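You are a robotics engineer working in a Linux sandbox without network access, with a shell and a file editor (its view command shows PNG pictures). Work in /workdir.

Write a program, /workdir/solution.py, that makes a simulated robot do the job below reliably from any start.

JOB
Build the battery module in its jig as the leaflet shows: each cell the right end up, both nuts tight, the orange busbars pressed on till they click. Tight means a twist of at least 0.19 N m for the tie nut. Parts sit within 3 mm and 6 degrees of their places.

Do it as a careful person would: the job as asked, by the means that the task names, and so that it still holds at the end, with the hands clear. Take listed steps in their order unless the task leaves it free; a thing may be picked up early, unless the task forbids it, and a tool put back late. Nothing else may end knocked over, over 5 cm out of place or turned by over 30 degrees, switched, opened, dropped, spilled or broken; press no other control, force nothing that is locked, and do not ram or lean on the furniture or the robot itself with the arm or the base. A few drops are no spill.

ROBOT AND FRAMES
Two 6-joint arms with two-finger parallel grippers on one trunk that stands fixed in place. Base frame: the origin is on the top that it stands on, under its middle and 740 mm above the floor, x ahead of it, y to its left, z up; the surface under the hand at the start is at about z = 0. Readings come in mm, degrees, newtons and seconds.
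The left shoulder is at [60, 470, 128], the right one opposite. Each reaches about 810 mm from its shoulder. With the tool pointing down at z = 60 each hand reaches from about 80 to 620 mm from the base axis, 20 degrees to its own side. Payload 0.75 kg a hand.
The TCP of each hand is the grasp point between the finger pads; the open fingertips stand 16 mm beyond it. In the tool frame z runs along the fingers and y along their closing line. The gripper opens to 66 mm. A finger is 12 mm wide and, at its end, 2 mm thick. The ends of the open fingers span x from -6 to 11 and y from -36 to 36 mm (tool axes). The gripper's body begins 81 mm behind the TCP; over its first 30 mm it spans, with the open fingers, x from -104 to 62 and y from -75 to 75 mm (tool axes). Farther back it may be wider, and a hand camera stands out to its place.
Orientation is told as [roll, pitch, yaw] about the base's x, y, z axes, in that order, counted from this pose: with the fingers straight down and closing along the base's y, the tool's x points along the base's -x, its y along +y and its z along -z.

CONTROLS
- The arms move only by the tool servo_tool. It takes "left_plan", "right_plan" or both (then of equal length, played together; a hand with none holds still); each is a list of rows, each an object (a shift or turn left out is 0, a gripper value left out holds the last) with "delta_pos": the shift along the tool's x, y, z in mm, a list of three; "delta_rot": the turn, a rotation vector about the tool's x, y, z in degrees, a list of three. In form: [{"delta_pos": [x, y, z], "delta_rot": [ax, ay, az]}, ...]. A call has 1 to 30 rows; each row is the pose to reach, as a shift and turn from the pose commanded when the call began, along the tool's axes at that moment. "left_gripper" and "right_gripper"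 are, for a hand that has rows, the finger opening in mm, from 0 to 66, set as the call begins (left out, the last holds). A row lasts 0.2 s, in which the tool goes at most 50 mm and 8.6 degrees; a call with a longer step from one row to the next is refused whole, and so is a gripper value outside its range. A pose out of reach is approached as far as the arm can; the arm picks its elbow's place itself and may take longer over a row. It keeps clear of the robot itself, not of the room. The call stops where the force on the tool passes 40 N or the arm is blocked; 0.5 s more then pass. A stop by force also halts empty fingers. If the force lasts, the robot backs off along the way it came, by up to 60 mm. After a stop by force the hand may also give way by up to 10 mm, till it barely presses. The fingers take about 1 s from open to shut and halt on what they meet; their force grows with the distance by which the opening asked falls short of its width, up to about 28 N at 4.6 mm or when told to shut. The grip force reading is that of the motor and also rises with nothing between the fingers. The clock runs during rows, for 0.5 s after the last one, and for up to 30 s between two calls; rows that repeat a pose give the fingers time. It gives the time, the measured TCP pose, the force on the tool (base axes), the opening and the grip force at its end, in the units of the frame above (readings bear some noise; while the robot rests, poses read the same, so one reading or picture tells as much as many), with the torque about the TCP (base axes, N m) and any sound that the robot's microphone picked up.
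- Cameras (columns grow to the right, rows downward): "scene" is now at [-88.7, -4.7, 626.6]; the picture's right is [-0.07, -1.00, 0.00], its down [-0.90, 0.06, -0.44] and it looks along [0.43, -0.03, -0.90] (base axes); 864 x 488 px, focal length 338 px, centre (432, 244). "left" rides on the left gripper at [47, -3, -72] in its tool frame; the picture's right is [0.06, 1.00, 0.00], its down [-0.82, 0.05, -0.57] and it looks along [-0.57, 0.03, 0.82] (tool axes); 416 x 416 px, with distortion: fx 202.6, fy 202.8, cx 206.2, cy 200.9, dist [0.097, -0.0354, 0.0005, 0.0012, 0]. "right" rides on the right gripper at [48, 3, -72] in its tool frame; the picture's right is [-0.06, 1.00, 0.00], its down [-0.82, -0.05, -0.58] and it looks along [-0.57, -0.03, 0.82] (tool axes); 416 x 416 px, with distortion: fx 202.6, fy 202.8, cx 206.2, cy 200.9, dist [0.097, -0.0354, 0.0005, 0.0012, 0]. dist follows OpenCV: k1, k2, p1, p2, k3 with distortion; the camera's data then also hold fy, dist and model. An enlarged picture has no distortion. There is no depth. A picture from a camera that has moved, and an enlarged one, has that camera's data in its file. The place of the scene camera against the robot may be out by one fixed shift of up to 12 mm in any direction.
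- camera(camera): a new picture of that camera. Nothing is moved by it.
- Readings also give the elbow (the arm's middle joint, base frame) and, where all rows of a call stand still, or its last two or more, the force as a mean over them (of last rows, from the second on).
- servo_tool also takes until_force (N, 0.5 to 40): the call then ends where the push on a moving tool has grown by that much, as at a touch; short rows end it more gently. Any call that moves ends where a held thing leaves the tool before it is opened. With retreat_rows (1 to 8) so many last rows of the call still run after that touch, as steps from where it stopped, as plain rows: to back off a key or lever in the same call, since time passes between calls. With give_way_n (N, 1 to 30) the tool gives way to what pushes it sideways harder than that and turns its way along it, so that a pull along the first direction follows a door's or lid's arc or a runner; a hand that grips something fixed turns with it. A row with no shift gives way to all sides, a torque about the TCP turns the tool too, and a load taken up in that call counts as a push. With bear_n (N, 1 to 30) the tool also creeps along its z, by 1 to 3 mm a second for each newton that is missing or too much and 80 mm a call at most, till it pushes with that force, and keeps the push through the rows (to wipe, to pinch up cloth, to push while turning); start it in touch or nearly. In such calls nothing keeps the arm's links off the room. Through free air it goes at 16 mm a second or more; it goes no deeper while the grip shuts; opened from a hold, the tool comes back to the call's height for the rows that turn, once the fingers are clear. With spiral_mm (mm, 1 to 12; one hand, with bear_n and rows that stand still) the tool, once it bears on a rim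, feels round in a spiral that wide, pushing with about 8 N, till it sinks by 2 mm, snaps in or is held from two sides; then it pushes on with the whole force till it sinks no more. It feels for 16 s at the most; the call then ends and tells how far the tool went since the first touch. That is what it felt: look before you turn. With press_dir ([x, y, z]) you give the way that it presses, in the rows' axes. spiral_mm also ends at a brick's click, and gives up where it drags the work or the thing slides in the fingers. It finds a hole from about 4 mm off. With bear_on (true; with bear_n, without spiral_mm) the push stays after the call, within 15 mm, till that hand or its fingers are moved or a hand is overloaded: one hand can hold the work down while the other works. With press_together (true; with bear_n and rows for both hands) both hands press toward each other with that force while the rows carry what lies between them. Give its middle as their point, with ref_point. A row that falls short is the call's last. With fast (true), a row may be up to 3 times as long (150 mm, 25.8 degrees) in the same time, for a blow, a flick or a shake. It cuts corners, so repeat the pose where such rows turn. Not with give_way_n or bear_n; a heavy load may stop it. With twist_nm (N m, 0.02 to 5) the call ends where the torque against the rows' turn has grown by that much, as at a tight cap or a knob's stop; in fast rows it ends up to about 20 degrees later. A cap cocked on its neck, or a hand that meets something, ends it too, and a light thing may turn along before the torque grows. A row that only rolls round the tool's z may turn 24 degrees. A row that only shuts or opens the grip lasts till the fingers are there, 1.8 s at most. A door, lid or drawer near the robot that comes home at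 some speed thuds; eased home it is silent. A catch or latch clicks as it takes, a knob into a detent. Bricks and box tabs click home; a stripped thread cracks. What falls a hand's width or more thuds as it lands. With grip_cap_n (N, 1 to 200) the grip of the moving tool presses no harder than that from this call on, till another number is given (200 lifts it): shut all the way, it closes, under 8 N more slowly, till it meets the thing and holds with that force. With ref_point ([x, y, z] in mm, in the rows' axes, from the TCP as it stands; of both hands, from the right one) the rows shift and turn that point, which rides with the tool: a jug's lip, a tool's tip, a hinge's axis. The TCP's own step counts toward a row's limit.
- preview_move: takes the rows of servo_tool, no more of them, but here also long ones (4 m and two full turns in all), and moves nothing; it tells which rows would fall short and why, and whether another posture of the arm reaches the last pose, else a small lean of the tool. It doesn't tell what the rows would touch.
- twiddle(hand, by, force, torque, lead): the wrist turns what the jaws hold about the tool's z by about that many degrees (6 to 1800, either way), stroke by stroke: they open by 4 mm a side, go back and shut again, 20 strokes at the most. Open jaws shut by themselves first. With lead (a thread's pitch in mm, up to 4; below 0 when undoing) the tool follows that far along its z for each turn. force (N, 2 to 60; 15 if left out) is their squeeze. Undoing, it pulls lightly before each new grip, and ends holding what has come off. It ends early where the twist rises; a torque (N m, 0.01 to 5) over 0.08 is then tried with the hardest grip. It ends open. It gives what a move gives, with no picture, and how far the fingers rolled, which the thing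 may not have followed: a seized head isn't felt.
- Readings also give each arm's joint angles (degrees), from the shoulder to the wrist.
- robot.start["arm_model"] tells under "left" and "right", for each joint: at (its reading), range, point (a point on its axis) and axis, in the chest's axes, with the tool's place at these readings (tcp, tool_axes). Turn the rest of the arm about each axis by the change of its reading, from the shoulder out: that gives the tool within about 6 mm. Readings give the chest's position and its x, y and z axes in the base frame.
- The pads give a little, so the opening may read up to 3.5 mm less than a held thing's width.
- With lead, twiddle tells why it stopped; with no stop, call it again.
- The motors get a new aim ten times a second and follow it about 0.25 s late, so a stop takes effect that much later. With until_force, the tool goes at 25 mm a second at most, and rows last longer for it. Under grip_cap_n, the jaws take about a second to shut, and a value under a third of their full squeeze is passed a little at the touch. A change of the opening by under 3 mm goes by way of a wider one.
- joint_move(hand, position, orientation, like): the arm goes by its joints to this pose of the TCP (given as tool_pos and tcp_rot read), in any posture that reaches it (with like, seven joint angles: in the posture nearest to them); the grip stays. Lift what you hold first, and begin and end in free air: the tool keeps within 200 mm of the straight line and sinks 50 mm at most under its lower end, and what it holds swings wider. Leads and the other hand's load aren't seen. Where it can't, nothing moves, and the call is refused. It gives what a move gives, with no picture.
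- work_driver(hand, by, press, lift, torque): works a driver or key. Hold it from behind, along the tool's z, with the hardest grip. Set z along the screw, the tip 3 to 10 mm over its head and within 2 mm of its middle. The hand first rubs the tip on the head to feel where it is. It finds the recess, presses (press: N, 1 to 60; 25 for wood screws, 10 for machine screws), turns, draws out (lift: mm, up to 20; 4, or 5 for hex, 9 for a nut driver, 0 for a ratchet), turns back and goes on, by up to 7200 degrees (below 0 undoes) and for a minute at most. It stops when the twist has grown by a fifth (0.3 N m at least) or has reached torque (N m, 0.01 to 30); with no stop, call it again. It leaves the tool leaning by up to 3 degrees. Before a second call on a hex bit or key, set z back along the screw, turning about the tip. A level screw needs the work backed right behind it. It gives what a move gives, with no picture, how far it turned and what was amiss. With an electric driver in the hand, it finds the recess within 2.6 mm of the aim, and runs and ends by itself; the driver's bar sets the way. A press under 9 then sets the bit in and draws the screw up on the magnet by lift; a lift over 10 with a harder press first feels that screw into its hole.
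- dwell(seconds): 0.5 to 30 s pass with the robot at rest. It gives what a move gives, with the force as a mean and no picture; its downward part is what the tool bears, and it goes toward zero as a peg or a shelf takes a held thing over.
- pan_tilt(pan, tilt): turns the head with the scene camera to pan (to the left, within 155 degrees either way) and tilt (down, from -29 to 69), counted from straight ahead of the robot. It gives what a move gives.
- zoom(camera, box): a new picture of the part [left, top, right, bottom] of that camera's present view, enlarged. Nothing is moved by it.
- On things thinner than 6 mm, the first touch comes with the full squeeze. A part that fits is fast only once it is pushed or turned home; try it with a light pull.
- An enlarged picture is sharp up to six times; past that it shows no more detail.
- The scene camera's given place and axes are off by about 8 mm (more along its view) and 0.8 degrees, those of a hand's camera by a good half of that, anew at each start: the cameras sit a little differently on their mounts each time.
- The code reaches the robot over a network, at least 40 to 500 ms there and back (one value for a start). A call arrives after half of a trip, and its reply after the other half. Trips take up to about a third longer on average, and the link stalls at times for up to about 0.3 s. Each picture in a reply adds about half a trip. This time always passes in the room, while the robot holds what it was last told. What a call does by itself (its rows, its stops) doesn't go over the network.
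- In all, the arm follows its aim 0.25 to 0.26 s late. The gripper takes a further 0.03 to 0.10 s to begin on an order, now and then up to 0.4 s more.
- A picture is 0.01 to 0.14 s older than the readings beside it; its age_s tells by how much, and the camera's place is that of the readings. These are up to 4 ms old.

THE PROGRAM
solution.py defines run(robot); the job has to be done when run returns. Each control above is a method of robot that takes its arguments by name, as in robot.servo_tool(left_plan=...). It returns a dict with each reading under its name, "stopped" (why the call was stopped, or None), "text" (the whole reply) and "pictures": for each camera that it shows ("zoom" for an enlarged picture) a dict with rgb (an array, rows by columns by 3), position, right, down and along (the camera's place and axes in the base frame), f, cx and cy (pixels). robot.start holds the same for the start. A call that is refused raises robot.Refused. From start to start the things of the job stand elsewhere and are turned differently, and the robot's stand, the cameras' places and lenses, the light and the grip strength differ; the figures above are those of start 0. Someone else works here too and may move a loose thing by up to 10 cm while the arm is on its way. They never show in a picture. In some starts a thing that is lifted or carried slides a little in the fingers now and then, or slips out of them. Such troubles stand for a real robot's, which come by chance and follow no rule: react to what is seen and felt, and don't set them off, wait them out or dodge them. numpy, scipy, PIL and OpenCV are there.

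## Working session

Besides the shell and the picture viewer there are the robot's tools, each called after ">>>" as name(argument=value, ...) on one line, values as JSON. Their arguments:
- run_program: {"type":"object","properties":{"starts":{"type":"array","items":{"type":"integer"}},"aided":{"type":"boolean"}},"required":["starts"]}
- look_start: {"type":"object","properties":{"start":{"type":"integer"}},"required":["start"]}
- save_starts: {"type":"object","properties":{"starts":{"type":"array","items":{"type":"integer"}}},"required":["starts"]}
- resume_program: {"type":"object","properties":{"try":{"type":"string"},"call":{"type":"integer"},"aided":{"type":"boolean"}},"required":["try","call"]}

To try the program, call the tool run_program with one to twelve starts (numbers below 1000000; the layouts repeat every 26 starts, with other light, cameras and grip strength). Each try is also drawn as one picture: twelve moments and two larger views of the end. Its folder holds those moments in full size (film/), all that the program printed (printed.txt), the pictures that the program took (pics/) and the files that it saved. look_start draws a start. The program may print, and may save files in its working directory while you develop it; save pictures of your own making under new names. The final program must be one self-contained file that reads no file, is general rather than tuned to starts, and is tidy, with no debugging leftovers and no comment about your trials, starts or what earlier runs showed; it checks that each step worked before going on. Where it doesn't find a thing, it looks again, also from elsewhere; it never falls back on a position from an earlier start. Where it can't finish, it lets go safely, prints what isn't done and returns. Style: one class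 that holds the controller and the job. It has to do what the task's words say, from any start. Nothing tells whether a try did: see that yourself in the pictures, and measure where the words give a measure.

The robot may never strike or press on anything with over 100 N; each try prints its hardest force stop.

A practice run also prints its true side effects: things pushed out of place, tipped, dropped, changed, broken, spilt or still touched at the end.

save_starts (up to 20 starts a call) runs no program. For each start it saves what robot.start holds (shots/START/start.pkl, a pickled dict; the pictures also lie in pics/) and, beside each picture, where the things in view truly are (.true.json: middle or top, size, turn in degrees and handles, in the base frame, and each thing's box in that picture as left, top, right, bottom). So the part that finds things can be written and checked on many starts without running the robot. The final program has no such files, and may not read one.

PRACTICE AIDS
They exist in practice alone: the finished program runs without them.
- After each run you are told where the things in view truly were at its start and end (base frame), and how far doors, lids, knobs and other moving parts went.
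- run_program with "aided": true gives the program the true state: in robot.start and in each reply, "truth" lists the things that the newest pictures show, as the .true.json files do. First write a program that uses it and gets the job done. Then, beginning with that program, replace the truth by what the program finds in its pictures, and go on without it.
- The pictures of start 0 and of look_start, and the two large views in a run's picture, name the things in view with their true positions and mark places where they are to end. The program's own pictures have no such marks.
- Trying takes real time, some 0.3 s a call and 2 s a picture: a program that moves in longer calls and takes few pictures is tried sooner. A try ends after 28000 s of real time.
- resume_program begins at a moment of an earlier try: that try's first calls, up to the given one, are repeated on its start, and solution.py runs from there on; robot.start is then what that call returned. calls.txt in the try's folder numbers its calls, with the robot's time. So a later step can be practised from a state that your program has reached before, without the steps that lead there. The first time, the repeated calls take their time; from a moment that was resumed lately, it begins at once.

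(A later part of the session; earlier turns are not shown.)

```bash
cd /workdir; ls; wc -l src/*.py; cat build.sh; cat src/g_steps.py
```

```text
__pycache__
build.sh
crop.py
dev.py
devtail.py
e1.py
e2.py
e3.py
ed.py
fd.py
fitdims.py
kin.py
lg.sh
lib.py
mont.py
nuts.pkl
old
pics
runs
shots
solution.py
src
st.py
start0
t1.py
t10.py
t11.py
t12.py
t13.py
t14.py
t15.py
t16.py
t17.py
t18.py
t19.py
t2.pkl
t2.py
t20.py
t21.py
t22.py
t23.py
t24.py
t25.py
t26.py
t27.py
t28.py
t29.py
t3.py
t30.py
t31.py
t4.py
t5.py
t6.py
t7.py
t8.py
t9.py
tools.py
vlog.py
x1.py
x2.py
x3.py
x4.py
   88 src/a_geom.py
   65 src/b2_fit.py
  222 src/b_vision.py
  177 src/c_parts.py
  135 src/d_kin.py
  303 src/e_core.py
  117 src/f_job.py
  342 src/g_steps.py
 1449 total
#!/bin/sh
# build.sh [tail files...] : concatenates the sources into solution.py
cd /workdir && cat src/a_geom.py src/b_vision.py src/b2_fit.py src/c_parts.py src/d_kin.py src/e_core.py src/f_job.py src/g_steps.py "$@" > solution.py && python -m py_compile solution.py

    # ------------------------------------------------------------ taking a part

    def strain(self, arm, T, but=None):
        """How awkward a pose of the tool is: out of reach, near a joint's end, or near other things."""
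        chain, inner = self.as_read(arm, T)
        q = posture(chain, inner)
        miss = norm(gap(inner, forward(chain, q)[0]))
        room = np.minimum(q - chain.low, chain.high - q)
        cost = 200 * miss + np.maximum(8 - room, 0).sum() + 0.5 * max(0.0, 52 - q[2]) + 0.02 * abs(q[5])
        hand = apply(T, HAND)
        for thing in self.parts + [self.stand]:
            if thing is not arm.load and thing is not but:
                cost += max(0.0, 20 + depth_in(thing.shape, apply(inv(self.where(thing)), hand)).max()) ** 2 / 10
        return cost

    def grips_for(self, place):
        """Strain, arm and grip for each way of lowering a part into a place, the handiest first."""
        spec, seat, options = KINDS[place.kind], self.seat(place), []
        for arm in self.arms:
            for side in (0, 180):
                for tilt, shift in spec.grips:
                    grip = grip_pose(place.kind, side, tilt, shift)
                    cost = max(self.strain(arm, raised(seat, height) @ grip) for height in (0, spec.mouth + 15))
                    options.append((cost + 0.5 * abs(tilt - spec.grips[0][0]) + 0.3 * abs(shift), arm, grip))
        return sorted(options, key=lambda option: option[0])

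    def choose(self, part, grips):
        """The one of these grips that is best also for picking the part up, and from which side."""
        best = Record(cost=np.inf)
        for cost, arm, grip in grips:
            for spin in KINDS[part.kind].spins if cost < best.cost - 3 else ():
                T = self.where(part) @ pose(yaw=spin) @ grip
                total = cost + self.strain(arm, T, part) + 10 * sum(norm(gap(T, failed)) < 15 for failed in self.tried)
                if total < best.cost:
                    total = max(total, cost + self.strain(arm, raised(T, 50), part))
                if total < best.cost:
                    best = Record(cost=total, arm=arm, grip=grip, spin=spin)
        self.note('choice', part.kind, best.arm.name, round(best.cost, 1), round(grips[0][0], 1), best.spin, gap(best.grip, pose(axes=DOWN)))  #dev
        return best

    def fetch(self, place):
        """Takes a part for a place, by way of the table if the arm that suits the place cannot reach it."""
        if not self.loose(place.kind):
            raise RuntimeError('none was found')
        part = min(self.loose(place.kind), key=lambda other: norm(gap(self.where(other), self.seat(place))[:3]))
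        grips = self.grips_for(place)
        choice = self.choose(part, grips)
        if choice.cost > grips[0][0] + AWKWARD and is_small(part):
            far = [(0.0, arm, grip_pose(part.kind, 0, 20)) for arm in self.arms]
            self.put_aside(self.take(part, self.choose(part, far)), taker=grips[0][1])
            choice = self.choose(part, grips)
        return self.take(part, choice)

    def spot(self, arm, part):
        """Makes sure that a loose part still is where it was, or very near."""
        for doubt in ([0.5, 0.5, 0, 0, 0, 0.5], [5.0, 5.0, 2.0, 0, 0, 5.0]):
            self.loosen(part, np.multiply(doubt, [1, 1, 1, 1, 1, len(KINDS[part.kind].yaws) > 1]))
            if self.inspect(arm.camera, part, self.around(part, 35)):
                return
        self.doubted.append(self.where(part)[:3, 3])
        self.forget(part)
        raise RuntimeError('it is not where it was seen')

    def take(self, part, choice):
        """Grips a part and lifts it; gives the arm that holds it."""
        arm, spec = choice.arm, KINDS[part.kind]
        part.T = part.T @ pose(yaw=choice.spin)
        low = spec.top - spec.pad + 14

        def goal(height):
            return raised(self.where(part) @ choice.grip, height)
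        self.tried.append(goal(0))
        self.park(but=arm)
        self.travel(arm, goal(low + 45), spec.opening)
        self.spot(arm, part)
        self.move(arm, goal(low))
        self.spot(arm, part)
        self.settle(arm, goal(low), box((0,), (-30, 30), (16,)), 1.0)
        self.move(arm, goal(0), 6.0, free=False)
        self.settle(arm, goal(0), [16 * Z], 1.0)
        self.grip(arm, 0)
        self.note('gripped', arm.opening, self.reply[arm.name + '_grasp_force'], gap(self.where(arm.tool), goal(0)))  #dev
        start, away = self.where(arm.tool), self.off_the_foot(part)
        if part.T[2, 3] < JIG_TOP - 2:
            part.home = pose(away) @ part.T
        arm.load, part.floor, part.grip = part, -99.0, choice.grip
        self.hand_over(part, arm.tool)
        self.loosen(part, [0.7, 1.2, 0.7, 1.2, 1.2, 1.2], PAD)
        for step in ([0.4 * away + 3 * Z] if away.any() else []) + [away + 45 * Z]:
            self.move(arm, pose(step) @ start, 8.0, free=False)
        self.check_load(arm)
        return arm

    def off_the_foot(self, part):
        """The shift that brings a part on the table clear of the arms' feet."""
        points = apply(self.where(part), part.shape.rows[:, :3])
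        away = min((((point - arm.chain.points[0]) * (1, 1, 0)) for arm in self.arms for point in points), key=norm)
        return away / norm(away) * np.clip(FOOT + 20 - norm(away), 0, 25)

    def holds(self, arm):
        width = KINDS[arm.load.kind].width
        return width - 5 < arm.opening < width + 2

    def check_load(self, arm, place=None):
        """Measures anew how the load sits in the fingers, where it may have slid, and where its place is."""
        part = arm.load
        if not self.holds(arm):
            raise RuntimeError('it is not in the hand')
        points = self.around(part)
        if place:
            points = np.vstack([points, apply(self.seat(place), box((-40, 40), (-40, 40), (20,)))])
        for doubt in ([0.3, 0.1, 0.3, 0.15, 0.7, 0.15], [4.0, 0.3, 4.0, 0.7, 8.0, 0.7]):
            self.loosen(part, doubt, PAD)
            seen = self.inspect(arm.camera, part, points)
            if part.kind == 'plate' and place:  # the hand's camera sees it only end-on
                seen = self.inspect(self.head, part, np.vstack([points, self.around(self.built['jig'])]))
            if seen:
                self.note('in hand', gap(part.T, pose(axes=DOWN)), arm.opening)  #dev
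                return
        raise RuntimeError('it sits badly in the hand')

    # ------------------------------------------------------------ setting it down

    def seat(self, place):
        return self.where(self.built[place.on]) @ place.seat

    def misfit(self, part, place):
        """How far the ends of a part's underside are from their places: sideways and upward."""
        keys = KINDS[part.kind].keys
        misses = apply(inv(self.seat(place)) @ self.where(part), keys) - keys
        return np.linalg.norm(misses[:, :2], axis=1).max(), misses[:, 2].max()

    def over(self, arm, seat, height):
        """The tool's pose that holds its load so high over a seat."""
        return raised(seat, height) @ inv(arm.load.T)

    def line_up(self, arm, place, height, tolerance):
        self.check_load(arm, place)
        goal = self.over(arm, self.seat(place), height)
        if lean(arm.load.grip @ arm.load.T) > 15 or self.strain(arm, goal) > 150:
            raise RuntimeError('it has turned too far in the hand')
        self.settle(arm, goal, apply(arm.load.T, KINDS[place.kind].keys), tolerance)

    def feed_in(self, arm, place):
        """Lowers the load into its place; where it catches, lifts it and aims anew, and then a little aside."""
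        spec = KINDS[place.kind]
        self.travel(arm, self.over(arm, self.seat(place), spec.approach))
        self.line_up(arm, place, spec.approach, 2.5)
        for aside in (0 * X, 0 * X, X, -X, Y, -Y):
            aim = Record(kind=place.kind, on=place.on, seat=place.seat @ pose(aside))
            self.move(arm, self.over(arm, self.seat(aim), spec.mouth + 4), 10.0, free=False)
            self.line_up(arm, aim, spec.mouth + 4, spec.play)
            if self.press_on(arm, aim) if place.kind == 'busbar' else self.slide_in(arm, aim):
                return
            self.lift(arm, max(0.0, spec.mouth + 4 - self.misfit(arm.load, place)[1]) + 2)
            self.loosen(arm.tool, WOBBLE)
        raise RuntimeError('it catches on its way in')

    def slide_in(self, arm, place):
        """Whether the load goes all the way down; one that catches may slide or turn in the fingers."""
        spec = KINDS[place.kind]
        for height in spec.stages:
            self.move(arm, self.over(arm, self.seat(place), height), 4.0, free=False)
            self.check_load(arm, place)
            self.note('lowered', height, gap(inv(self.seat(place)) @ self.where(arm.load), np.eye(4)))  #dev
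            sideways, upward = self.misfit(arm.load, place)
            if sideways > 3.5 or upward > max(height, spec.rest) + 5 or lean(self.where(arm.load)) > 6:
                return False
        return upward < max(height, spec.rest) + 3.5

    def press_on(self, arm, place):
        """Whether the load clicks on; after the click it gets one more push."""
        for height in KINDS[place.kind].stages:
            self.move(arm, self.over(arm, self.seat(place), height), 4.0, free=False)
            self.note('pressed', height, gap(inv(self.seat(place)) @ self.where(arm.load), np.eye(4)))  #dev
            if self.clicked:
                self.move(arm, self.over(arm, self.seat(place), height - 7), 4.0, free=False)
                self.lift(arm, 0.0)
                return True
        return False

    def release(self, arm, parent):
        part = arm.load
        self.hand_over(part, parent)
        self.grip(arm, min(66.0, KINDS[part.kind].width + (4 if part.kind == 'plate' else 6)))
        self.loosen(part, [1.0, 1.0, 1.5, 1.0, 1.0, 1.0])
        self.loosen(arm.tool, 0.5 * WOBBLE)
        arm.load = None

    def put_aside(self, arm, taker=None):
        """Stands the load on the table: a big part where it lay, a small one where the taker can reach it."""
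        part = arm.load

        def toward(other, spot):
            return heading(other.chain.points[0] - spot)

        def cost(seat):
            taking = taker and self.strain(taker, hand_pose(seat[:3, 3] + 30 * Z, toward(taker, seat[:3, 3])))
            return self.strain(arm, self.over(arm, seat, 0)) + (taking or 0.0)
        seats = [pose(spot, yaw=toward(arm, spot) - heading(part.T[0, :3])) for spot in self.bare_spots()
                 ] if is_small(part) else []
        seat = min(seats or [part.home, part.home @ pose(yaw=180)], key=cost)
        self.note('aside', seat[:3, 3], cost(seat), len(seats))  #dev
        self.travel(arm, self.over(arm, seat, 25))
        self.match(self.picture(arm.camera, self.around(part)), part)
        self.settle(arm, self.over(arm, seat, 25), [part.T[:3, 3]], 2.0)
        self.move(arm, self.over(arm, seat, -4), 5.0, free=False)
        self.release(arm, None)
        self.put(part, None, pose(part.T[:3, 3] * (1, 1, 0) + seat[2, 3] * Z, seat[:3, :3]), [3, 3, 0.2, 0.2, 0.2, 2])
        self.lift(arm, 45)

    # ------------------------------------------------------------ the nuts

    def screw_down(self, nut, place):
        """Turns a nut that sits on its stud, stroke by stroke, until it is tight."""
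        spec, arm = KINDS['nut'], self.grips_for(place)[0][1]
        self.put(nut, nut.parent, raised(place.seat, self.misfit(nut, place)[1]), [0.2, 0.2, 1.0, 0.2, 0.2, 0.0])
        behind = heading(arm.chain.points[0] - self.seat(place)[:3, 3])
        grip = grip_pose('nut', behind + STROKE / 2 - heading(self.seat(place)[:3, 0]), 0)
        self.park(but=arm)
        self.travel(arm, raised(self.where(nut) @ grip, 22), spec.opening)
        if not self.inspect(arm.camera, nut, self.around(nut, 50)):
            self.forget(nut)
            raise RuntimeError('it is not on its stud')
        self.settle(arm, raised(self.where(nut) @ grip, 22), [16 * Z], 1.5)
        self.move(arm, self.where(nut) @ grip, 6.0, free=False)
        for _ in range(int(2 * spec.rest / PITCH * 360 / STROKE)):
            self.settle(arm, self.where(nut) @ grip, [10 * Z], 1.0)
            start, height = arm.aim[5], self.misfit(nut, place)[1]
            self.grip(arm, 0)
            if abs(arm.opening - spec.width) > 5:
                raise RuntimeError('the fingers miss it')
            if height > spec.rest - 1.2:  # a light push until the thread has taken
                self.lift(arm, -2.0)
            tight = not self.roll(arm, STROKE, twist_nm=0.2) and self.tighten(arm)
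            self.grip(arm, spec.opening)
            self.roll(arm, arm.sense * (start - arm.aim[5]))
            nut.T = raised(nut.T, -np.clip(height, 0.0, PITCH * STROKE / 360))
            self.loosen(nut, [0, 0, 0.4, 0, 0, 0])
            self.inspect(arm.camera, nut, self.around(nut, 50))
            self.note('nut', gap(nut.T, place.seat))  #dev
            if tight:
                self.lift(arm, 45)
                if self.misfit(nut, place)[1] > 2.5:
                    raise RuntimeError('it binds before it is down')
                return
        raise RuntimeError('it does not get tight')

    def tighten(self, arm):
        """Turns on in small steps; True once the twist is high enough, or levels off well above what is needed."""
        twists = []
        while len(twists) < 10 and max(twists, default=0.0) < TIGHT:
            self.roll(arm, 2.0)
            twists.append(-forward(arm.chain, arm.q)[0][:3, 2] @ self.reply[arm.name + '_moment'])
        self.note('twists', np.array(twists))  #dev
        return max(twists) > 0.8 * TIGHT

    # ------------------------------------------------------------ the job

    def confirm(self, arm, part, place):
        """Looks whether a part that was let go sits in its place."""
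        for doubt in (0.0, 4.0):
            self.loosen(part, doubt * np.ones(6))
            seen = not arm.parked and self.inspect(arm.camera, part, self.around(part, 40))
            if not (seen and is_small(part)):
                self.park()
                seen = self.inspect(self.head, part, self.around(self.built['jig'], 40)) or seen
            if seen:
                sideways, upward = self.misfit(part, place)
                self.note('verified', place.kind, gap(part.T, place.seat), round(sideways, 1), round(upward, 1))  #dev
                if sideways < 4.5 and upward < KINDS[part.kind].rest + KINDS[part.kind].proud and lean(part.T) < 7:
                    return
                self.hand_over(part, None)
                raise RuntimeError('it does not sit in its place')
        self.forget(part)
        raise RuntimeError('it is not seen in its place')

    def install(self, place):
        """One try at a step of the leaflet; a nut that already sits on its stud stays there."""
        if not self.placed:
            arm = self.fetch(place)
            part, self.clicked = arm.load, False
            self.feed_in(arm, place)
            self.release(arm, self.built[place.on])
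            if place.kind == 'plate':  # it drops the last bit, since the fingers do not fit between the cells
                part.T = raised(part.T, -self.misfit(part, place)[1])
            self.lift(arm, 45)
            self.confirm(arm, part, place)
            self.placed = part
        if place.kind == 'nut':
            self.screw_down(self.placed, place)
        if place.kind == 'upper':  # the studs leave it no play
            self.put(self.placed, self.placed.parent, place.seat @ pose(yaw=180 * (self.placed.T[0, 0] < 0)), np.zeros(6))
        self.built[place.kind], self.placed, self.tried = self.placed, None, []

    def empty_hands(self):
        for arm in self.arms:
            if arm.load and self.holds(arm):
                self.put_aside(arm)
            elif not arm.parked:
                if arm.load:
                    self.forget(arm.load)
                    arm.load = None
                self.grip(arm, min(66.0, arm.opening + 10))
                self.lift(arm, 30)
        self.park()

    def set_up(self):
        self.aim_head(0, 62)
        self.survey()
        if not self.loose('jig'):
            raise RuntimeError('the jig was not found')
        self.built['jig'] = self.loose('jig')[0]
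        for arm in self.arms:
            self.calibrate(arm)

    def persist(self, name, step):
        """Tries a step until it works, each time anew with empty hands and a fresh look at the table."""
        for attempt in range(TRIES):
            try:
                if attempt:
                    self.empty_hands()
                    self.survey()
                step()
                return True
            except (RuntimeError, self.robot.Refused) as mishap:
                print(f'Trouble with {name}: {mishap}.')
                self.note('MISHAP', name, mishap)  #dev
        return False

    def build(self):
        if self.built or self.persist('the jig', self.set_up):
            while self.todo and self.persist(self.todo[0].name, lambda: self.install(self.todo[0])):
                self.todo.pop(0)
                self.checkpoint(str(len(LEAFLET) - len(self.todo)))  #dev
        self.persist('clearing the hands', self.empty_hands)
        print('Not done: ' + ', '.join(place.name for place in self.todo) if self.todo else 'The module is built.')


def run(robot):
    Assembler(robot).build()
```

```bash
cd /workdir; cat src/e_core.py
```

```text
class Assembler:
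    """Estimates where everything is, steers the arms and does the job."""

    def __init__(self, robot):
        self.robot = robot
        self.bodies, self.cov = [], np.zeros((0, 0))
        self.head = self.add_body('scene')
        self.arms = [self.add_arm(name, side) for name, side in (('left', 1), ('right', -1))]
        self.parts, self.spare, self.doubted, self.tried = [], [], [], []
        self.todo, self.built, self.placed, self.clicked = list(LEAFLET), {}, None, False
        self.stand = self.add_body('stand')
        for camera in [self.head] + [arm.camera for arm in self.arms]:
            camera.lens = make_view(robot.start['pictures'][camera.kind])
        self.take_in(robot.start)

    # ------------------------------------------------------------ the filter
    # A body has a pose T in its parent's frame and six entries in the filter: a shift and a turn.

    def add_body(self, kind, parent=None, T=None, doubt=np.zeros(6)):
        size = len(self.cov)
        body = Record(kind=kind, slot=slice(size, size + 6), shape=MODELS.get(kind), arm=None, floor=-99.0)
        self.bodies.append(body)
        self.cov = np.pad(self.cov, (0, 6))
        self.put(body, parent, np.eye(4) if T is None else T, doubt)
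        return body

    def add_arm(self, name, side):
        start = self.robot.start
        chain = make_chain(start['arm_model'][name], start['chest position'], LEAN_BACK if side > 0 else 60.0)
        arm = Record(name=name, side=side, chain=chain, q=chain.rest, aim=chain.rest, load=None, opening=None,
                     parked=False, stopped=True,
                     lag=LAG.copy(), lag_cov=np.array([np.diag(doubt ** 2) for doubt in LAG_DOUBT]), offsets=np.zeros(6))
        arm.sense = np.sign(chain.axes[5] @ chain.tool[:3, 2])  # of the last joint, about the tool's z
        arm.base = self.add_body('base', doubt=[1.0, 1.0, 1.0, 0.1, 0.1, 0.1])
        arm.joints = self.add_body('joints', arm.base, doubt=np.full(6, 1.5))
        arm.joints.arm = arm
        arm.tool = self.add_body('tool', arm.joints, doubt=WOBBLE)
        arm.fingers = self.add_body('fingers', arm.tool)
        mount = inv(read_pose(start, name)) @ camera_pose(start['pictures'][name])
        arm.camera = self.add_body(name, arm.tool, mount, [4.5, 4.5, 5.0, 0.6, 0.6, 0.6])
        return arm

    def put(self, body, parent, T, doubt):
        """Forgets what was known about a body's pose and begins anew."""
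        body.parent, body.T = parent, T
        self.cov[body.slot] = self.cov[:, body.slot] = 0.0
        self.loosen(body, doubt)

    def loosen(self, body, doubt, pivot=None):
        """The body may have moved by so much, turning about a point of its parent's frame or about its origin."""
        rates = np.eye(6) if pivot is None else lever(body.T[:3, 3] - pivot)
        self.cov[body.slot, body.slot] += rates @ np.diag(np.square(doubt)) @ rates.T

    def locate(self, body):
        """A body's pose in the base frame, and its step for each entry of the filter."""
        if body is None:
            return np.eye(4), np.zeros((6, len(self.cov)))
        outer, rates = self.locate(body.parent)
        inner, own = forward(body.arm.chain, body.arm.q + body.arm.offsets) if body.arm else (body.T, np.eye(6))
        T = outer @ inner
        rates = lever(T[:3, 3] - outer[:3, 3]) @ rates
        rates[:, body.slot] += turned(outer[:3, :3]) @ own
        return T, rates

    def where(self, body):
        return self.locate(body)[0]

    def between(self, frame, body):
        """Like locate, but in the frame of another body."""
        (A, by_frame), (B, by_body) = self.locate(frame), self.locate(body)
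        return inv(A) @ B, turned(A[:3, :3].T) @ (by_body - lever(B[:3, 3] - A[:3, 3]) @ by_frame)

    def hand_over(self, body, parent):
        """From now on the body moves with another parent."""
        T, rates = self.between(parent, body)
        change = np.eye(len(self.cov))
        change[body.slot] = rates
        body.parent, body.T, self.cov = parent, T, change @ self.cov @ change.T

    def correct(self, rates, information, pull, noise):
        """Takes in a measurement of six values that change with the filter's entries at these rates."""
        shared = self.cov @ rates.T
        gain = shared @ np.linalg.inv(np.eye(6) + information @ (rates @ shared + noise))
        self.cov = self.cov - gain @ information @ shared.T
        self.cov = (self.cov + self.cov.T) / 2
        for body, step in zip(self.bodies, (gain @ pull).reshape(-1, 6)):
            if body.arm:
                body.arm.offsets = body.arm.offsets + step
            else:
                body.T = nudge(body.T, step)

    def moved_to(self, arm, T, near):
        """Notes a reading of the tool's pose; the part of its error that depends on the posture fades."""
        q = inverse(arm.chain, T, near)
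        step = gap(T, forward(arm.chain, arm.q)[0])
        keep = np.exp(-(norm(step[:3]) + 2 * norm(step[3:])) / WOBBLE_RANGE)
        arm.q, arm.tool.T = q, nudge(np.eye(4), keep * gap(arm.tool.T, np.eye(4)))
        self.cov[arm.tool.slot] *= keep
        self.cov[:, arm.tool.slot] *= keep
        self.loosen(arm.tool, WOBBLE * np.sqrt(1 - keep ** 2))

    # ------------------------------------------------------------ seeing

    def picture(self, camera, points=None):
        """A view from a camera, enlarged around the given points of the base frame."""
        box = [0, 0, *camera.lens.size.tolist()]
        if points is not None:
            box = frame_around(camera.lens, apply(inv(self.where(camera)), points), 5.0 if camera is self.head else 2.0)
        view = make_view(self.robot.zoom(camera=camera.kind, box=box)['pictures']['zoom'])
        view.camera = camera
        return view

    def in_sight(self, view, body, points):
        """Which of a body's points are in a view, with nothing else that is known in front of them."""
        camera, points = self.where(view.camera), apply(self.where(body), points)
        shown = in_picture(view, apply(inv(camera), points)) & (points[:, 2] > body.floor)
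        for other in self.parts + [arm.fingers for arm in self.arms]:
            if other is not body and shown.any():
                inward = inv(self.where(other))
                eye, ends = apply(inward, camera[:3, 3]), apply(inward, points[shown])
                if other.kind == body.kind == 'busbar':  # an edge does not show against the same colour either
                    ends = 2 * ends - eye
                shown[shown] = ~hidden(other.shape, eye, ends, 1.0)
        return shown

    def has_marks(self, view, body, T):
        """Whether a body that lies at T in the camera's axes has its colours at the right ends."""
        for points, red in body.shape.marks:
            points = points[self.in_sight(view, body, points) & ~hidden(body.shape, inv(T)[:3, 3], points, -0.6)]
            if len(points) > 3 and looks_red(view, apply(T, points)) != red:
                return False
        return True

    def fit(self, view, body, within=None):
        """Looks for a body where it is expected in a view, or only within so many mm and degrees of that."""
        expected, rates = self.between(view.camera, body)
        samples = facing(body.shape, inv(expected)[:3, 3])
        shown = self.in_sight(view, body, samples[0])
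        if body.kind == 'plate' and body.parent and body.parent is view.camera.parent:  # seen end-on
            shown &= abs(samples[1][:, 0]) > 0.7
        samples = [column[shown] for column in samples]
        if samples[4].sum() < 14:
            return None
        noise = np.diag(np.square([0.1 + 0.0005 * norm(expected[:3, 3])] * 3 + [0.1] * 3))
        if body.kind == 'plate' and body.parent and body.parent.kind == 'tool':
            blind = [0, 9, 0, 9, 0, 9] if view.camera is self.head else [16, 0, 16, 0, 16, 0]  # side-on or end-on
            noise += turned(expected[:3, :3]) @ np.diag(blind) @ turned(expected[:3, :3]).T
        cov = rates @ self.cov @ rates.T + noise
        if within:
            cov = np.linalg.inv(np.linalg.inv(cov) + np.eye(6) / within ** 2)
        fit = fit_pose(view, samples, expected, cov, body.shape.bevel)
        fit.rates, fit.noise = rates, noise
        fit.good = fit.share > LEAST_SHARE and fit.surprise < 5.5 and self.has_marks(view, body, nudge(expected, fit.step))
        self.note_match(view, body, samples, expected, fit, fit.good)  #dev
        return fit

    def match(self, view, body, within=None):
        """Takes in what a view shows of a body: True if seen, False if not there, None if out of sight."""
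        fit = self.fit(view, body, within)
        if fit and fit.good:
            self.correct(fit.rates, fit.information, fit.pull, fit.noise)
        return fit and fit.good

    def around(self, part, margin=15.0):
        corners = part.shape.corners
        return apply(self.where(part), box(*np.c_[corners.min(0) - margin, corners.max(0) + margin]))

    def inspect(self, camera, part, points):
        """Whether a picture around some points shows a part; whatever else is near is matched too."""
        near = [other for other in self.parts if other is not part and other.kind != 'leaflet'
                and norm(self.where(other)[:3, 3] - points.mean(0)) < 170]
        landmarks = []
        if camera is self.head:
            self.loosen(camera, [1.5, 1.5, 1.5, 0.1, 0.1, 0.1])
            landmarks = [other for other in near if other.kind in ('jig', 'lower')]
        view = self.picture(camera, points)
        order = landmarks + [part] + [other for other in near if other not in landmarks]
        return [self.match(view, body) for body in order][len(landmarks)]

    # ------------------------------------------------------------ moving

    def take_in(self, reply):
        self.reply = reply
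        self.clicked |= any(word in reply['text'].partition('heard')[2] for word in ('snap', 'click'))
        for arm in self.arms:
            self.moved_to(arm, read_pose(reply, arm.name), np.array(reply[arm.name + '_joint angles'])[JOINTS])
            opening = reply[arm.name + '_grip_width']
            if arm.opening is None or abs(opening - arm.opening) > 0.2:
                arm.opening, arm.fingers.shape = opening, finger_model(opening)

    def call(self, control, **arguments):
        self.take_in(getattr(self.robot, control)(**arguments))
        return self.reply

    def as_read(self, arm, goal):
        """The pose that the arm reads when its tool truly is at the goal."""
        inner = inv(arm.base.T) @ goal @ inv(arm.tool.T)
        chain = Record(**{**vars(arm.chain), 'rest': arm.chain.rest - arm.offsets})
        return chain, inner

    def set_aim(self, arm):
        """Gives the arm a known aim again, about where it stands; rows count from the aim."""
        aim = self.lead(arm, arm.q, np.zeros(6)).clip(arm.chain.low, arm.chain.high)
        T = forward(arm.chain, aim)[0]
        angles = Rotation.from_matrix(T[:3, :3] @ DOWN).as_euler('xyz', degrees=True)
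        self.call('joint_move', hand=arm.name, position=T[:3, 3].tolist(), orientation=angles.tolist(),
                  like=np.insert(arm.q, 2, 0.0).tolist())
        arm.aim, arm.stopped = aim, False

    def play(self, arm, aims, opening=None):
        """Sends joint aims as rows; False if the arm was stopped on the way."""
        poses = within_steps(arm.chain, [arm.aim] + aims)
        start = forward(arm.chain, arm.aim)[0]
        grip = {} if opening is None else {arm.name + '_gripper': float(opening)}
        for first in range(0, len(poses), 20):
            steps = [gap(inv(start) @ T, np.eye(4)) for T in poses[first:first + 20]]
            if not self.servo(arm, [row(step[:3], step[3:]) for step in steps], **grip):
                return False
            start = start @ nudge(np.eye(4), steps[-1])
        arm.aim = aims[-1]
        return True

    def servo(self, arm, rows, **options):
        """One call of rows; after a stop, the arm's aim is where it stands."""
        stopped = self.call('servo_tool', **{arm.name + '_plan': rows}, **options)['stopped']
        if stopped:
            arm.aim, arm.stopped = arm.q, True
        return not stopped

    def roll(self, arm, angle, **options):
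        """Turns the tool about its z with the last joint alone; False if it was stopped."""
        aim, count = arm.aim + arm.sense * angle * np.eye(6)[5], int(abs(angle) / 20) + 1
        rows = [row(turn=angle * min(k / count, 1.0) * Z) for k in range(1, count + 2)]
        done = self.servo(arm, rows, **options)
        arm.aim = aim if done else arm.aim
        return done

    def lag_terms(self, arm, q, ways):
        return lag_terms(arm.chain, q, ways, KINDS[arm.load.kind].mass if arm.load else 0.0)

    def lead(self, arm, q, ways):
        """The aim at which joints that move these ways come to rest at q."""
        return q + (self.lag_terms(arm, q, ways) * arm.lag).sum(1)

    def follow(self, arm, path, opening=None, free=True):
        """Leads each joint along a path by as much as it trails; free moves also teach how much that is."""
        start, steps, arm.parked = arm.q, np.diff([arm.q] + path, axis=0), False
        ways = np.clip(steps * len(path) / 0.08, -1, 1)
        aims = [self.lead(arm, q, way) for q, way in zip([start] + path, [ways[0], *ways])]
        done = self.play(arm, aims + aims[-1:], opening)
        self.note_move(arm, start, path[-1], ways[-1], free)  #dev
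        if free and (not done or abs(path[-1] - arm.q).max() > 6):
            arm.stopped = True
            raise RuntimeError(f'the {arm.name} arm did not get where it was sent')
        if free:
            terms = self.lag_terms(arm, arm.q, ways[-1])
            for lag, cov, term, miss in zip(arm.lag, arm.lag_cov, terms, path[-1] - arm.q):
                cov[0, 0] += 0.05 ** 2
                gain = cov @ term / (term @ cov @ term + 0.18 ** 2) * abs(term[2])
                lag += gain * np.clip(miss, -1.0, 1.0)
                cov -= np.outer(gain, term @ cov)

    def move(self, arm, goal, pace=20.0, free=True):
        """A straight move of the tool; one that is not free may touch something."""
        chain, inner = self.as_read(arm, goal)
        self.follow(arm, straight(chain, arm.q, inner, pace), free=free)

    def lift(self, arm, height):
        """Up and out of touch."""
        self.move(arm, raised(self.where(arm.tool), height), 8.0, free=False)

    def settle(self, arm, goal, points, tolerance):
        """Moves again until some points of the tool's frame are where the goal has them."""
        for _ in range(8):
            miss = apply(self.where(arm.tool), points) - apply(goal, points)
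            if np.linalg.norm(miss * (1, 1, 0.35), axis=1).max() < tolerance:
                return
            self.move(arm, goal)

    def travel(self, arm, goal, opening=None):
        """Up, across above everything on the table, and down."""
        if arm.stopped:
            self.set_aim(arm)
        chain, inner = self.as_read(arm, goal)
        load = [apply(arm.load.T, arm.load.shape.corners)] if arm.load else []
        points = np.vstack([arm.fingers.shape.corners] + load)

        def above(T):
            return raised(T, max(0.0, CLEAR_HEIGHT - apply(T, points)[:, 2].min()))
        up = straight(chain, arm.q, above(forward(chain, arm.q)[0]), 25.0)
        over = posture(chain, above(inner))
        self.follow(arm, up + swing(chain, up[-1], over, points) + straight(chain, over, inner, 20.0), opening)

    def grip(self, arm, opening):
        self.play(arm, [arm.aim] * (5 if opening == 0 else 3), opening)

    def park(self, but=None):
        for arm in self.arms:
            if arm is not but and not arm.parked:
                self.travel(arm, hand_pose((330, 440 * arm.side, 230), 180))
                arm.parked = True
```

```bash
cd /workdir; cat src/c_parts.py src/f_job.py
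```

```text
# ---------------------------------------------------------------- the parts
# A part's origin is under its middle; x runs from the jig's red end to its black end.

JIG_TOP, HOLDER_TOP, SOCKET_FLOOR, SHOULDER, STUD_TOP = 10.0, 22.0, 4.0, 65.0, 93.0
COLUMNS, ROWS, STUDS = (np.arange(6) - 2.5) * 26.0, (-18.0, 18.0), (-106.0, 106.0)
FOOT = 120.0  # the radius of an arm's foot
CELL_LENGTH, PLATE_HEIGHT, UPPER_HEIGHT, NUT_HEIGHT, BUSBAR_HEIGHT = 70.0, 42.0, 14.0, 17.0, 24.0
SOCKETS = [(x, y) for x in COLUMNS for y in ROWS]


def jig_model():
    red, black = ((-129.7, -122), (-14, 14), (10, 20.5)), ((122, 129.7), (-14, 14), (10, 20.5))
    edges = [top((-135.2, 135.2), (-51.2, 51.2), JIG_TOP, LIGHT, step=4),
             outline(*red, RED, 'X', 2), outline(*black, DARK, 'x', 2)]
    edges += [ring((x, y, 13.2), 2.1, DARK, 8, least=0.49) for x in (-126, 126) for y in (-42, 42)]
    guides = [box((x - 9, x + 9), y, (10, 20)) for x in (-66, 66) for y in ((-40, -31), (31, 40))]
    return model(edges, [box((-136, 136), (-52, 52), (0, JIG_TOP)), box(*red), box(*black)] + guides)


def lower_model():
    body = (-80, 80), (-30.5, 30.5), (0, HOLDER_TOP)
    red, black = ((-120, -80), (-15, 15), (0, 21)), ((80, 120), (-15, 15), (0, 21))
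    edges = [outline(*body, DARK), outline(*red, RED, 'X', 2), outline(*black, DARK, 'x')]
    for x, y in SOCKETS:
        edges += [ring((x, y, HOLDER_TOP), 12.3, DARK, 14), ring((x, y, 4.1), 4.9, WARM, 8, least=0.88)]
    posts = [cylinder(x, r, z) for x in STUDS for r, z in ((6, (21, SHOULDER)), (3, (SHOULDER, STUD_TOP)))]
    tab = box((84, 90, 96, 116), (-11, -5, 5, 11), (21,))
    marks = [(tab * (-1, 1, 1), True), (tab, False)]
    return model(edges, [box(*body), box(*red), box(*black)] + posts, marks=marks)


def upper_model():
    body, tabs = ((-80, 80), (-30.5, 30.5)), ((-120, 120), (-15, 15))
    edges = [top(*body, UPPER_HEIGHT, LIGHT, 'yY'), top((-120, -82), tabs[1], UPPER_HEIGHT, LIGHT, 'xyY'),
             top((82, 120), tabs[1], UPPER_HEIGHT, LIGHT, 'XyY')]
    edges += [top(body[0], y, UPPER_HEIGHT, LIGHT, 'xX') for y in ((-30, -16), (16, 30))]
    edges += [ring((x, y, UPPER_HEIGHT), 5.4, DARK, 12) for x, y in SOCKETS]
    edges += [ring((x, 0, UPPER_HEIGHT), 3.4, DARK, 10) for x in STUDS]
    return model(edges, [box(*body, (0, UPPER_HEIGHT)), box(*tabs, (0, UPPER_HEIGHT))])


def cell_model(plus_up):
    """A cell as it stands; its plus end has a red cap."""
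    flank = np.arange(1.5, 69, 2.5)
    cap = flank > 60 if plus_up else flank < 10
    if plus_up:
        edges = [ring((0, 0, 69.3), 10.45, RED, 28, rim=True), ring((0, 0, 69.8), 4.4, LIGHT, 16),
                 faint(ring((0, 0, 0.5), 10.4, GREEN, 28, -Z, True))]
    else:
        edges = [ring((0, 0, 69.7), 10.45, GREEN, 28, rim=True), ring((0, 0, 70), 8.6, GREEN, 24, own=1),
                 faint(ring((0, 0, 1.3), 10.4, RED, 28, -Z, True))]
    flanks = [(0, 10.5, flank[cap], RED), (0, 10.5, flank[~cap], GREEN)]
    return model(edges, [cylinder(0, 10.5, (0.5, 69.5))], flanks, [(cylinder(0, 7.5, (69.5,)), plus_up)])


def plate_model():
    """The plate has a pink pad on each side."""
    face = (-98.4, 98.4), (-5.5, 5.5), PLATE_HEIGHT - 0.2, LIGHT
    edges = [top(*face, 'yY'), top(*face, 'xX', 1.5)]
    for side in (-1, 1):
        edges += [line((-75, 6 * side, 1.8), (75, 6 * side, 1.8), Z, side * Y, RED)]
        edges += [line((x, 6 * side, 4), (x, 6 * side, 38), -np.sign(x) * X, side * Y, RED, step=2) for x in (-78.3, 78.3)]
    return model(edges, [box((-98.5, 98.5), (-5.6, 5.6), (0, PLATE_HEIGHT))], bevel=1.0)


def nut_model():
    """The nut's knurled body stands on a narrow collar."""
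    edges = [ring((0, 0, 16.7), 12.7, WARM, 36, rim=True), ring((0, 0, 5.7), 12.7, WARM, 36, -Z, True),
             ring((0, 0, 16.15), 3.3, DARK, 12), faint(ring((0, 0, 16.3), 12.7, LIGHT, 36, None, least=0.2))]
    solids = [cylinder(0, 12.7, (6, NUT_HEIGHT)), cylinder(0, 7, (0, 6))]
    return model(edges, solids, [(0, 12.7, np.arange(7.5, 16, 1.5), WARM)])


def busbar_model():
    """The busbar's sheet stands on four pegs and has a handle."""
    sheet, handle = ((-23.9, 23.9), (-26.9, 26.9), (5, 9.7)), ((-6.8, 6.8), (-17.8, 17.8), (9.7, BUSBAR_HEIGHT))
    pegs = box((-17, 17), (-22, 22), (0, 5))
    return model([outline(*sheet, RED, step=2), faint(outline(*handle, RED, 'z'))], [box(*sheet), box(*handle), pegs])


def finger_model(opening):
    """The two wedge-shaped fingers and the hand behind them, in the tool's frame."""
    edges = []
    solids = [box((-30, 33), (-75, 75), (-111, -81)), box((-35, 35), (-40, 40), (-230, -111)),
              box((-104, -35), (-28, 28), (-165, -85))]
    for side in (-1, 1):
        def at(x, y, back):
            return x, side * (opening / 2 + y), 16.0 - back
        edges += [line(at(7.9, 1.8, 0), at(14.9, 16.1, 34), -Z - X, -Z, DARK, step=1.5),
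                  line(at(-2.0, 0, 0), at(-14.3, 3.4, 34), side * Y, -Z, DARK, step=1.5),
                  line(at(-1.0, 0, 0), at(6.9, 0, 0), side * Y, -Z, DARK, step=1.0)]
        wedge = [at(x, y, 0) for x in (-2, 7.9) for y in (0, 1.8)]
        wedge += [at(x, y, 52) for x in (-20.8, 18.7) for y in (5.2, 23.6)]
        solids += [np.array(wedge), np.array([at(x, y, b) for x in (-27, 33) for y in (6, 27) for b in (54, 97)])]
    return model(edges, solids)


def leaflet_model():
    """The leaflet's stand, with its origin in the middle of its foot; it leans back along x."""
    edges = [line((0, -210, 0), (0, 210, 0), X, Z, LIGHT, step=8)]
    edges += [line((3, y, 4), (40, y, 61), -np.sign(y) * Y, Z, LIGHT) for y in (-214, 214)]
    return model(edges, [np.array([(x, y, z) for x, z in ((0, 0), (165, 253), (330, 0)) for y in (-214, 214)])])


def stand_model():
    """The robot's pole and the feet of its arms."""
    feet = [cylinder(60, r, (0, z)) + y * Y for y in (-470, 470) for r, z in ((FOOT, 20), (108, 70), (70, 190))]
    return model([ring((0, 0, 0), 45, DARK)], [cylinder(0, 50, (0, 20)), cylinder(0, 35, (0, 600))] + feet)


MODELS = dict(leaflet=leaflet_model(), stand=stand_model(), jig=jig_model(), lower=lower_model(), upper=upper_model(),
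              plus=cell_model(True), minus=cell_model(False), plate=plate_model(), nut=nut_model(),
              busbar=busbar_model())


def sought(level, yaws, grid, slack, rock, floor=-99.0):
    """A kind of part rests at a level, give or take `slack` mm and `rock` degrees; below `floor` it is hidden."""
    spin = 20.0 if len(yaws) > 1 else 0.0
    return dict(level=level, yaws=yaws, grid=grid, floor=floor, resting=[30.0, 30.0, slack, rock, rock, spin])


def held(width, opening, pad, top, mass, grips, spins):
    """The fingers close along the part's y at the height `pad`.

    A grip is a tilt of the hand and a shift from the part's middle, both toward the camera; the first is the best.
    """
    return dict(width=width, opening=opening, pad=pad, top=top, mass=mass, grips=grips, spins=spins)


def fitted(approach, mouth, stages, play, ends=(0,), rest=0.0, proud=3.0):
    """Heights over the seat: where the part arrives, where it may catch, where it is lowered to, where it rests.

    At its mouth, the points `ends` along its underside have to be right within `play` mm.
    A part that seems to stand more than `proud` mm too high in the end has caught on something.
    """
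    return dict(approach=approach, mouth=mouth, stages=stages, play=play, keys=box(ends, (0,), (0,)), rest=rest,
                proud=proud)


ANY_SPIN = range(0, 360, 20)
CENTRED = [(tilt, 0) for tilt in (8, 0, 14, 20, 26, 32)]
ANYWHERE = [(tilt, shift) for shift in (0, -25, 25) for tilt, _ in CENTRED]
BETWEEN_POSTS = [(12, 0), (6, 0), (17, 0), (12, -20), (12, -35), (22, -35), (6, 18), (0, 30), (-8, 38)]
CELL = Record(**sought(4, [0], 1.0, 0.4, 1.0, 28.0), **held(21, 33, 59, CELL_LENGTH, 0.05, CENTRED, ANY_SPIN),
              **fitted(82, 18, (10, -3), 0.7, proud=6.0))
KINDS = dict(  # in the order in which they are sought
    jig=Record(**sought(0, range(-130, -49, 2), 2.0, 0.2, 0.05)),
    leaflet=Record(**sought(0, range(-30, 31, 2), 4.0, 6.0, 1.0)),
    lower=Record(**sought(0, range(0, 360, 3), 2.0, 0.2, 0.1), **held(61, 66, 11, HOLDER_TOP, 0.1, BETWEEN_POSTS, (0,)),
                 **fitted(45, 10, (2, -3), 1.0, (-100, 100))),
    upper=Record(**sought(0, range(0, 180, 3), 2.0, 0.2, 0.1), **held(61, 66, 9, UPPER_HEIGHT, 0.05, ANYWHERE, (0, 180)),
                 **fitted(50, 28, (20, 10, -3), 0.8, STUDS)),
    plus=CELL,
    minus=CELL,
    plate=Record(**sought(0, range(0, 180, 3), 2.0, 0.2, 0.2), **held(12, 30, 37, PLATE_HEIGHT, 0.1, ANYWHERE, (0, 180)),
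                 **fitted(82, 52, (37, 21), 0.8, (-85, 85))),
    busbar=Record(**sought(5, range(0, 180, 6), 2.0, 1.5, 3.0), **held(36, 47, 18, BUSBAR_HEIGHT, 0, CENTRED, (0, 180)),
                  **fitted(30, 5, (-3, -8, -14, -20), 0.8, (-13, 13))),
    nut=Record(**sought(0, [0], 1.0, 0.2, 0.2), **held(26, 38, 11, NUT_HEIGHT, 0, [(0, 0)], ANY_SPIN),
               **fitted(40, 14, (12, 10, 8, 3), 0.5, rest=6.0)))


def places(name, kind, on, spots):
    return [Record(name=name, kind=kind, on=on, seat=pose(spot)) for spot in spots]


LEAFLET = (places('the lower holder', 'lower', 'jig', [JIG_TOP * Z])
           + places('a minus-up cell', 'minus', 'lower', box(COLUMNS[4::-2], ROWS, [SOCKET_FLOOR]))
           + places('a plus-up cell', 'plus', 'lower', box(COLUMNS[5::-2], ROWS, [SOCKET_FLOOR]))
           + places('the cooling plate', 'plate', 'lower', [HOLDER_TOP * Z])
           + places('the upper holder', 'upper', 'lower', [SHOULDER * Z])
           + places('a tie nut', 'nut', 'upper', box(STUDS[::-1], [0], [UPPER_HEIGHT]))
           + places('a busbar', 'busbar', 'upper', box((-52, 0, 52), [0], [UPPER_HEIGHT - 4.5])))
PITCH, STROKE = 1.0, 170.0  # of the nuts' thread, and of the wrist that turns them
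TIGHT = 0.4  # N m as read, which includes the wrist's friction

    # ------------------------------------------------------------ finding the parts

    def aim_head(self, pan, tilt):
        self.call('pan_tilt', pan=pan, tilt=tilt)
        told = camera_pose(self.robot.camera(camera='scene')['pictures']['scene'])
        self.put(self.head, None, told, [10, 10, 10, 0.7, 0.7, 0.7])

    def add_part(self, kind, T):
        """A part that may rest on the table about there."""
        part = self.spare.pop() if self.spare else self.add_body(kind)
        part.kind, part.shape, part.floor = kind, MODELS[kind], KINDS[kind].floor
        self.put(part, None, T, KINDS[kind].resting)
        self.parts.append(part)
        return part

    def forget(self, part):
        self.parts.remove(part)
        self.placed = None if part is self.placed else self.placed
        self.spare.append(part)

    def loose(self, kind):
        return [part for part in self.parts if part.kind == kind and part.parent is None]

    def missing(self):
        """How many more of each kind have to be found."""
        wanted = Counter(['jig', 'leaflet'] + [place.kind for place in self.todo[bool(self.placed):]])
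        return {kind: wanted[kind] - len(self.loose(kind)) for kind in KINDS if wanted[kind] > len(self.loose(kind))}

    def is_taken(self, T):
        """Whether a known thing already is where another would stand."""
        spots = [T[:3, 3] + height * Z for height in (4, 12)]
        return any(depth_in(other.shape, apply(inv(self.where(other)), spots)).max() > -6 for other in self.parts)

    def find(self, kind, views):
        """Adds the best places for the missing parts of a kind in views of the table."""
        spec, count, spots, graded = KINDS[kind], self.missing().get(kind, 0), [], []
        for view, area in views if count else []:
            found = search_table(view, self.where(view.camera), MODELS[kind], spec.level, area, spec.yaws, spec.grid)
            if kind == 'lower':  # only their colours tell its ends apart
                found += [(score, T @ pose(yaw=180)) for score, T in found]
            spots += [(score - sum(norm(T[:3, 3] - spot) < 8 for spot in self.doubted), T, view)
                      for score, T in found if score > 0.3]
        for score, T, view in sorted(spots, key=lambda spot: -spot[0]):
            if len(graded) < 2 * count + 6 and not self.is_taken(T):
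                part = self.add_part(kind, T)
                fit = self.fit(view, part, within=1.5 + spec.grid)
                graded += [(score + fit.share, T, view)] if fit and fit.good else []
                self.forget(part)
        for grade, T, view in sorted(graded, key=lambda spot: -spot[0]):
            if kind in self.missing() and not self.is_taken(T):
                part = self.add_part(kind, T)
                self.note_find(kind, grade, T, [g[0] for g in graded])  #dev
                if not self.match(view, part, within=1.5 + spec.grid):
                    self.forget(part)

    def area_view(self, x, y):
        """An enlarged scene picture of an area of the table, with that area."""
        return self.picture(self.head, box(np.add(x, (-90, 90)), np.add(y, (-60, 60)), (0,))), (x, y)

    def survey(self):
        """Checks where the loose parts are and finds the missing ones, with the hands' cameras if need be."""
        self.park()
        views = [self.area_view(x, y) for x in ((-80, 150), (150, 380), (380, 620))
                 for y in ((-660, -220), (-220, 220), (220, 660))]
        for part in [part for kind in KINDS if kind != 'jig' for part in self.loose(kind)]:
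            fits = [self.fit(view, part) for view, _ in views]
            if any(fits) and not any(fit.good for fit in fits if fit):
                self.forget(part)
        for kind in self.missing():
            if kind == 'minus' and self.loose('plus'):  # their tray shows them best in a picture of its own
                spots = np.array([self.where(cell)[:2, 3] for cell in self.loose('plus')])
                x, y = np.c_[spots.min(0) - 60, spots.max(0) + 60]
                views.insert(0, (self.picture(self.head, box(x, y, (20, 74))), (x, y)))
            self.find(kind, views)
        for arm in self.arms:
            for x, y in ((380, 330), (330, 90), (150, 200)):
                if set(self.missing()) - {'leaflet'}:
                    self.look_from_above(arm, x, y * arm.side)
        self.park()

    def look_from_above(self, arm, x, y):
        """Looks for the missing parts with a hand's camera."""
        self.park(but=arm)
        self.travel(arm, hand_pose((x, y, 230), heading((x, y) - arm.chain.points[0, :2]), 0), 66)
        view = self.picture(arm.camera)
        for part in list(self.parts):
            self.match(view, part)
        for kind in self.missing():
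            self.find(kind, [(view, ((x - 220, x + 220), (y - 220, y + 220)))])

    def bare_spots(self):
        """Points in front of the robot around which the scene camera shows nothing but table."""
        self.park()
        view, (x, y) = self.area_view((40, 460), (-330, 330))
        grid = np.stack(np.meshgrid(np.arange(*x, 2.0), np.arange(*y, 2.0), [0.0], indexing='ij'), -1)[:, :, 0]
        u = project(view, apply(inv(self.where(self.head)), grid)).astype(np.float32)
        flat = cv2.remap(view.tints[..., 1:], u[..., 0], u[..., 1], cv2.INTER_LINEAR)
        unlike = abs(flat - np.median(flat, axis=(0, 1))) * (0.4, 1, 1, 1) > 0.15
        edge = abs(flat - cv2.blur(flat, (5, 5))) > 0.06
        room = 2 * cv2.distanceTransform(np.pad(~(unlike | edge).any(2), 1).astype(np.uint8), cv2.DIST_L2, 5)
        return grid[::12, ::12][room[1:-1:12, 1:-1:12] > 34]

    def calibrate(self, arm):
        """Learns where the hand's camera sits from the fingers, and the joints' errors from views of the jig."""
        for opening in (24, 66):
            self.grip(arm, opening)
            tips = apply(self.where(arm.tool), box((-9, 9), (-opening, opening), (-20, 16)))
            self.match(self.picture(arm.camera, tips), arm.fingers)
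        jig = self.built['jig']
        for turn, tilt, height in ((0, 15, 190), (40, 5, 160), (-35, 20, 160)):
            centre = self.where(jig)[:3, 3]
            back = (arm.chain.points[0] - centre) * (1, 1, 0)
            at = centre + back / norm(back) * max(60.0, norm(back) - 470) + height * Z
            self.travel(arm, hand_pose(at, heading(back) + turn, tilt))
            self.inspect(arm.camera, jig, self.around(jig, 150))
        self.park()
```

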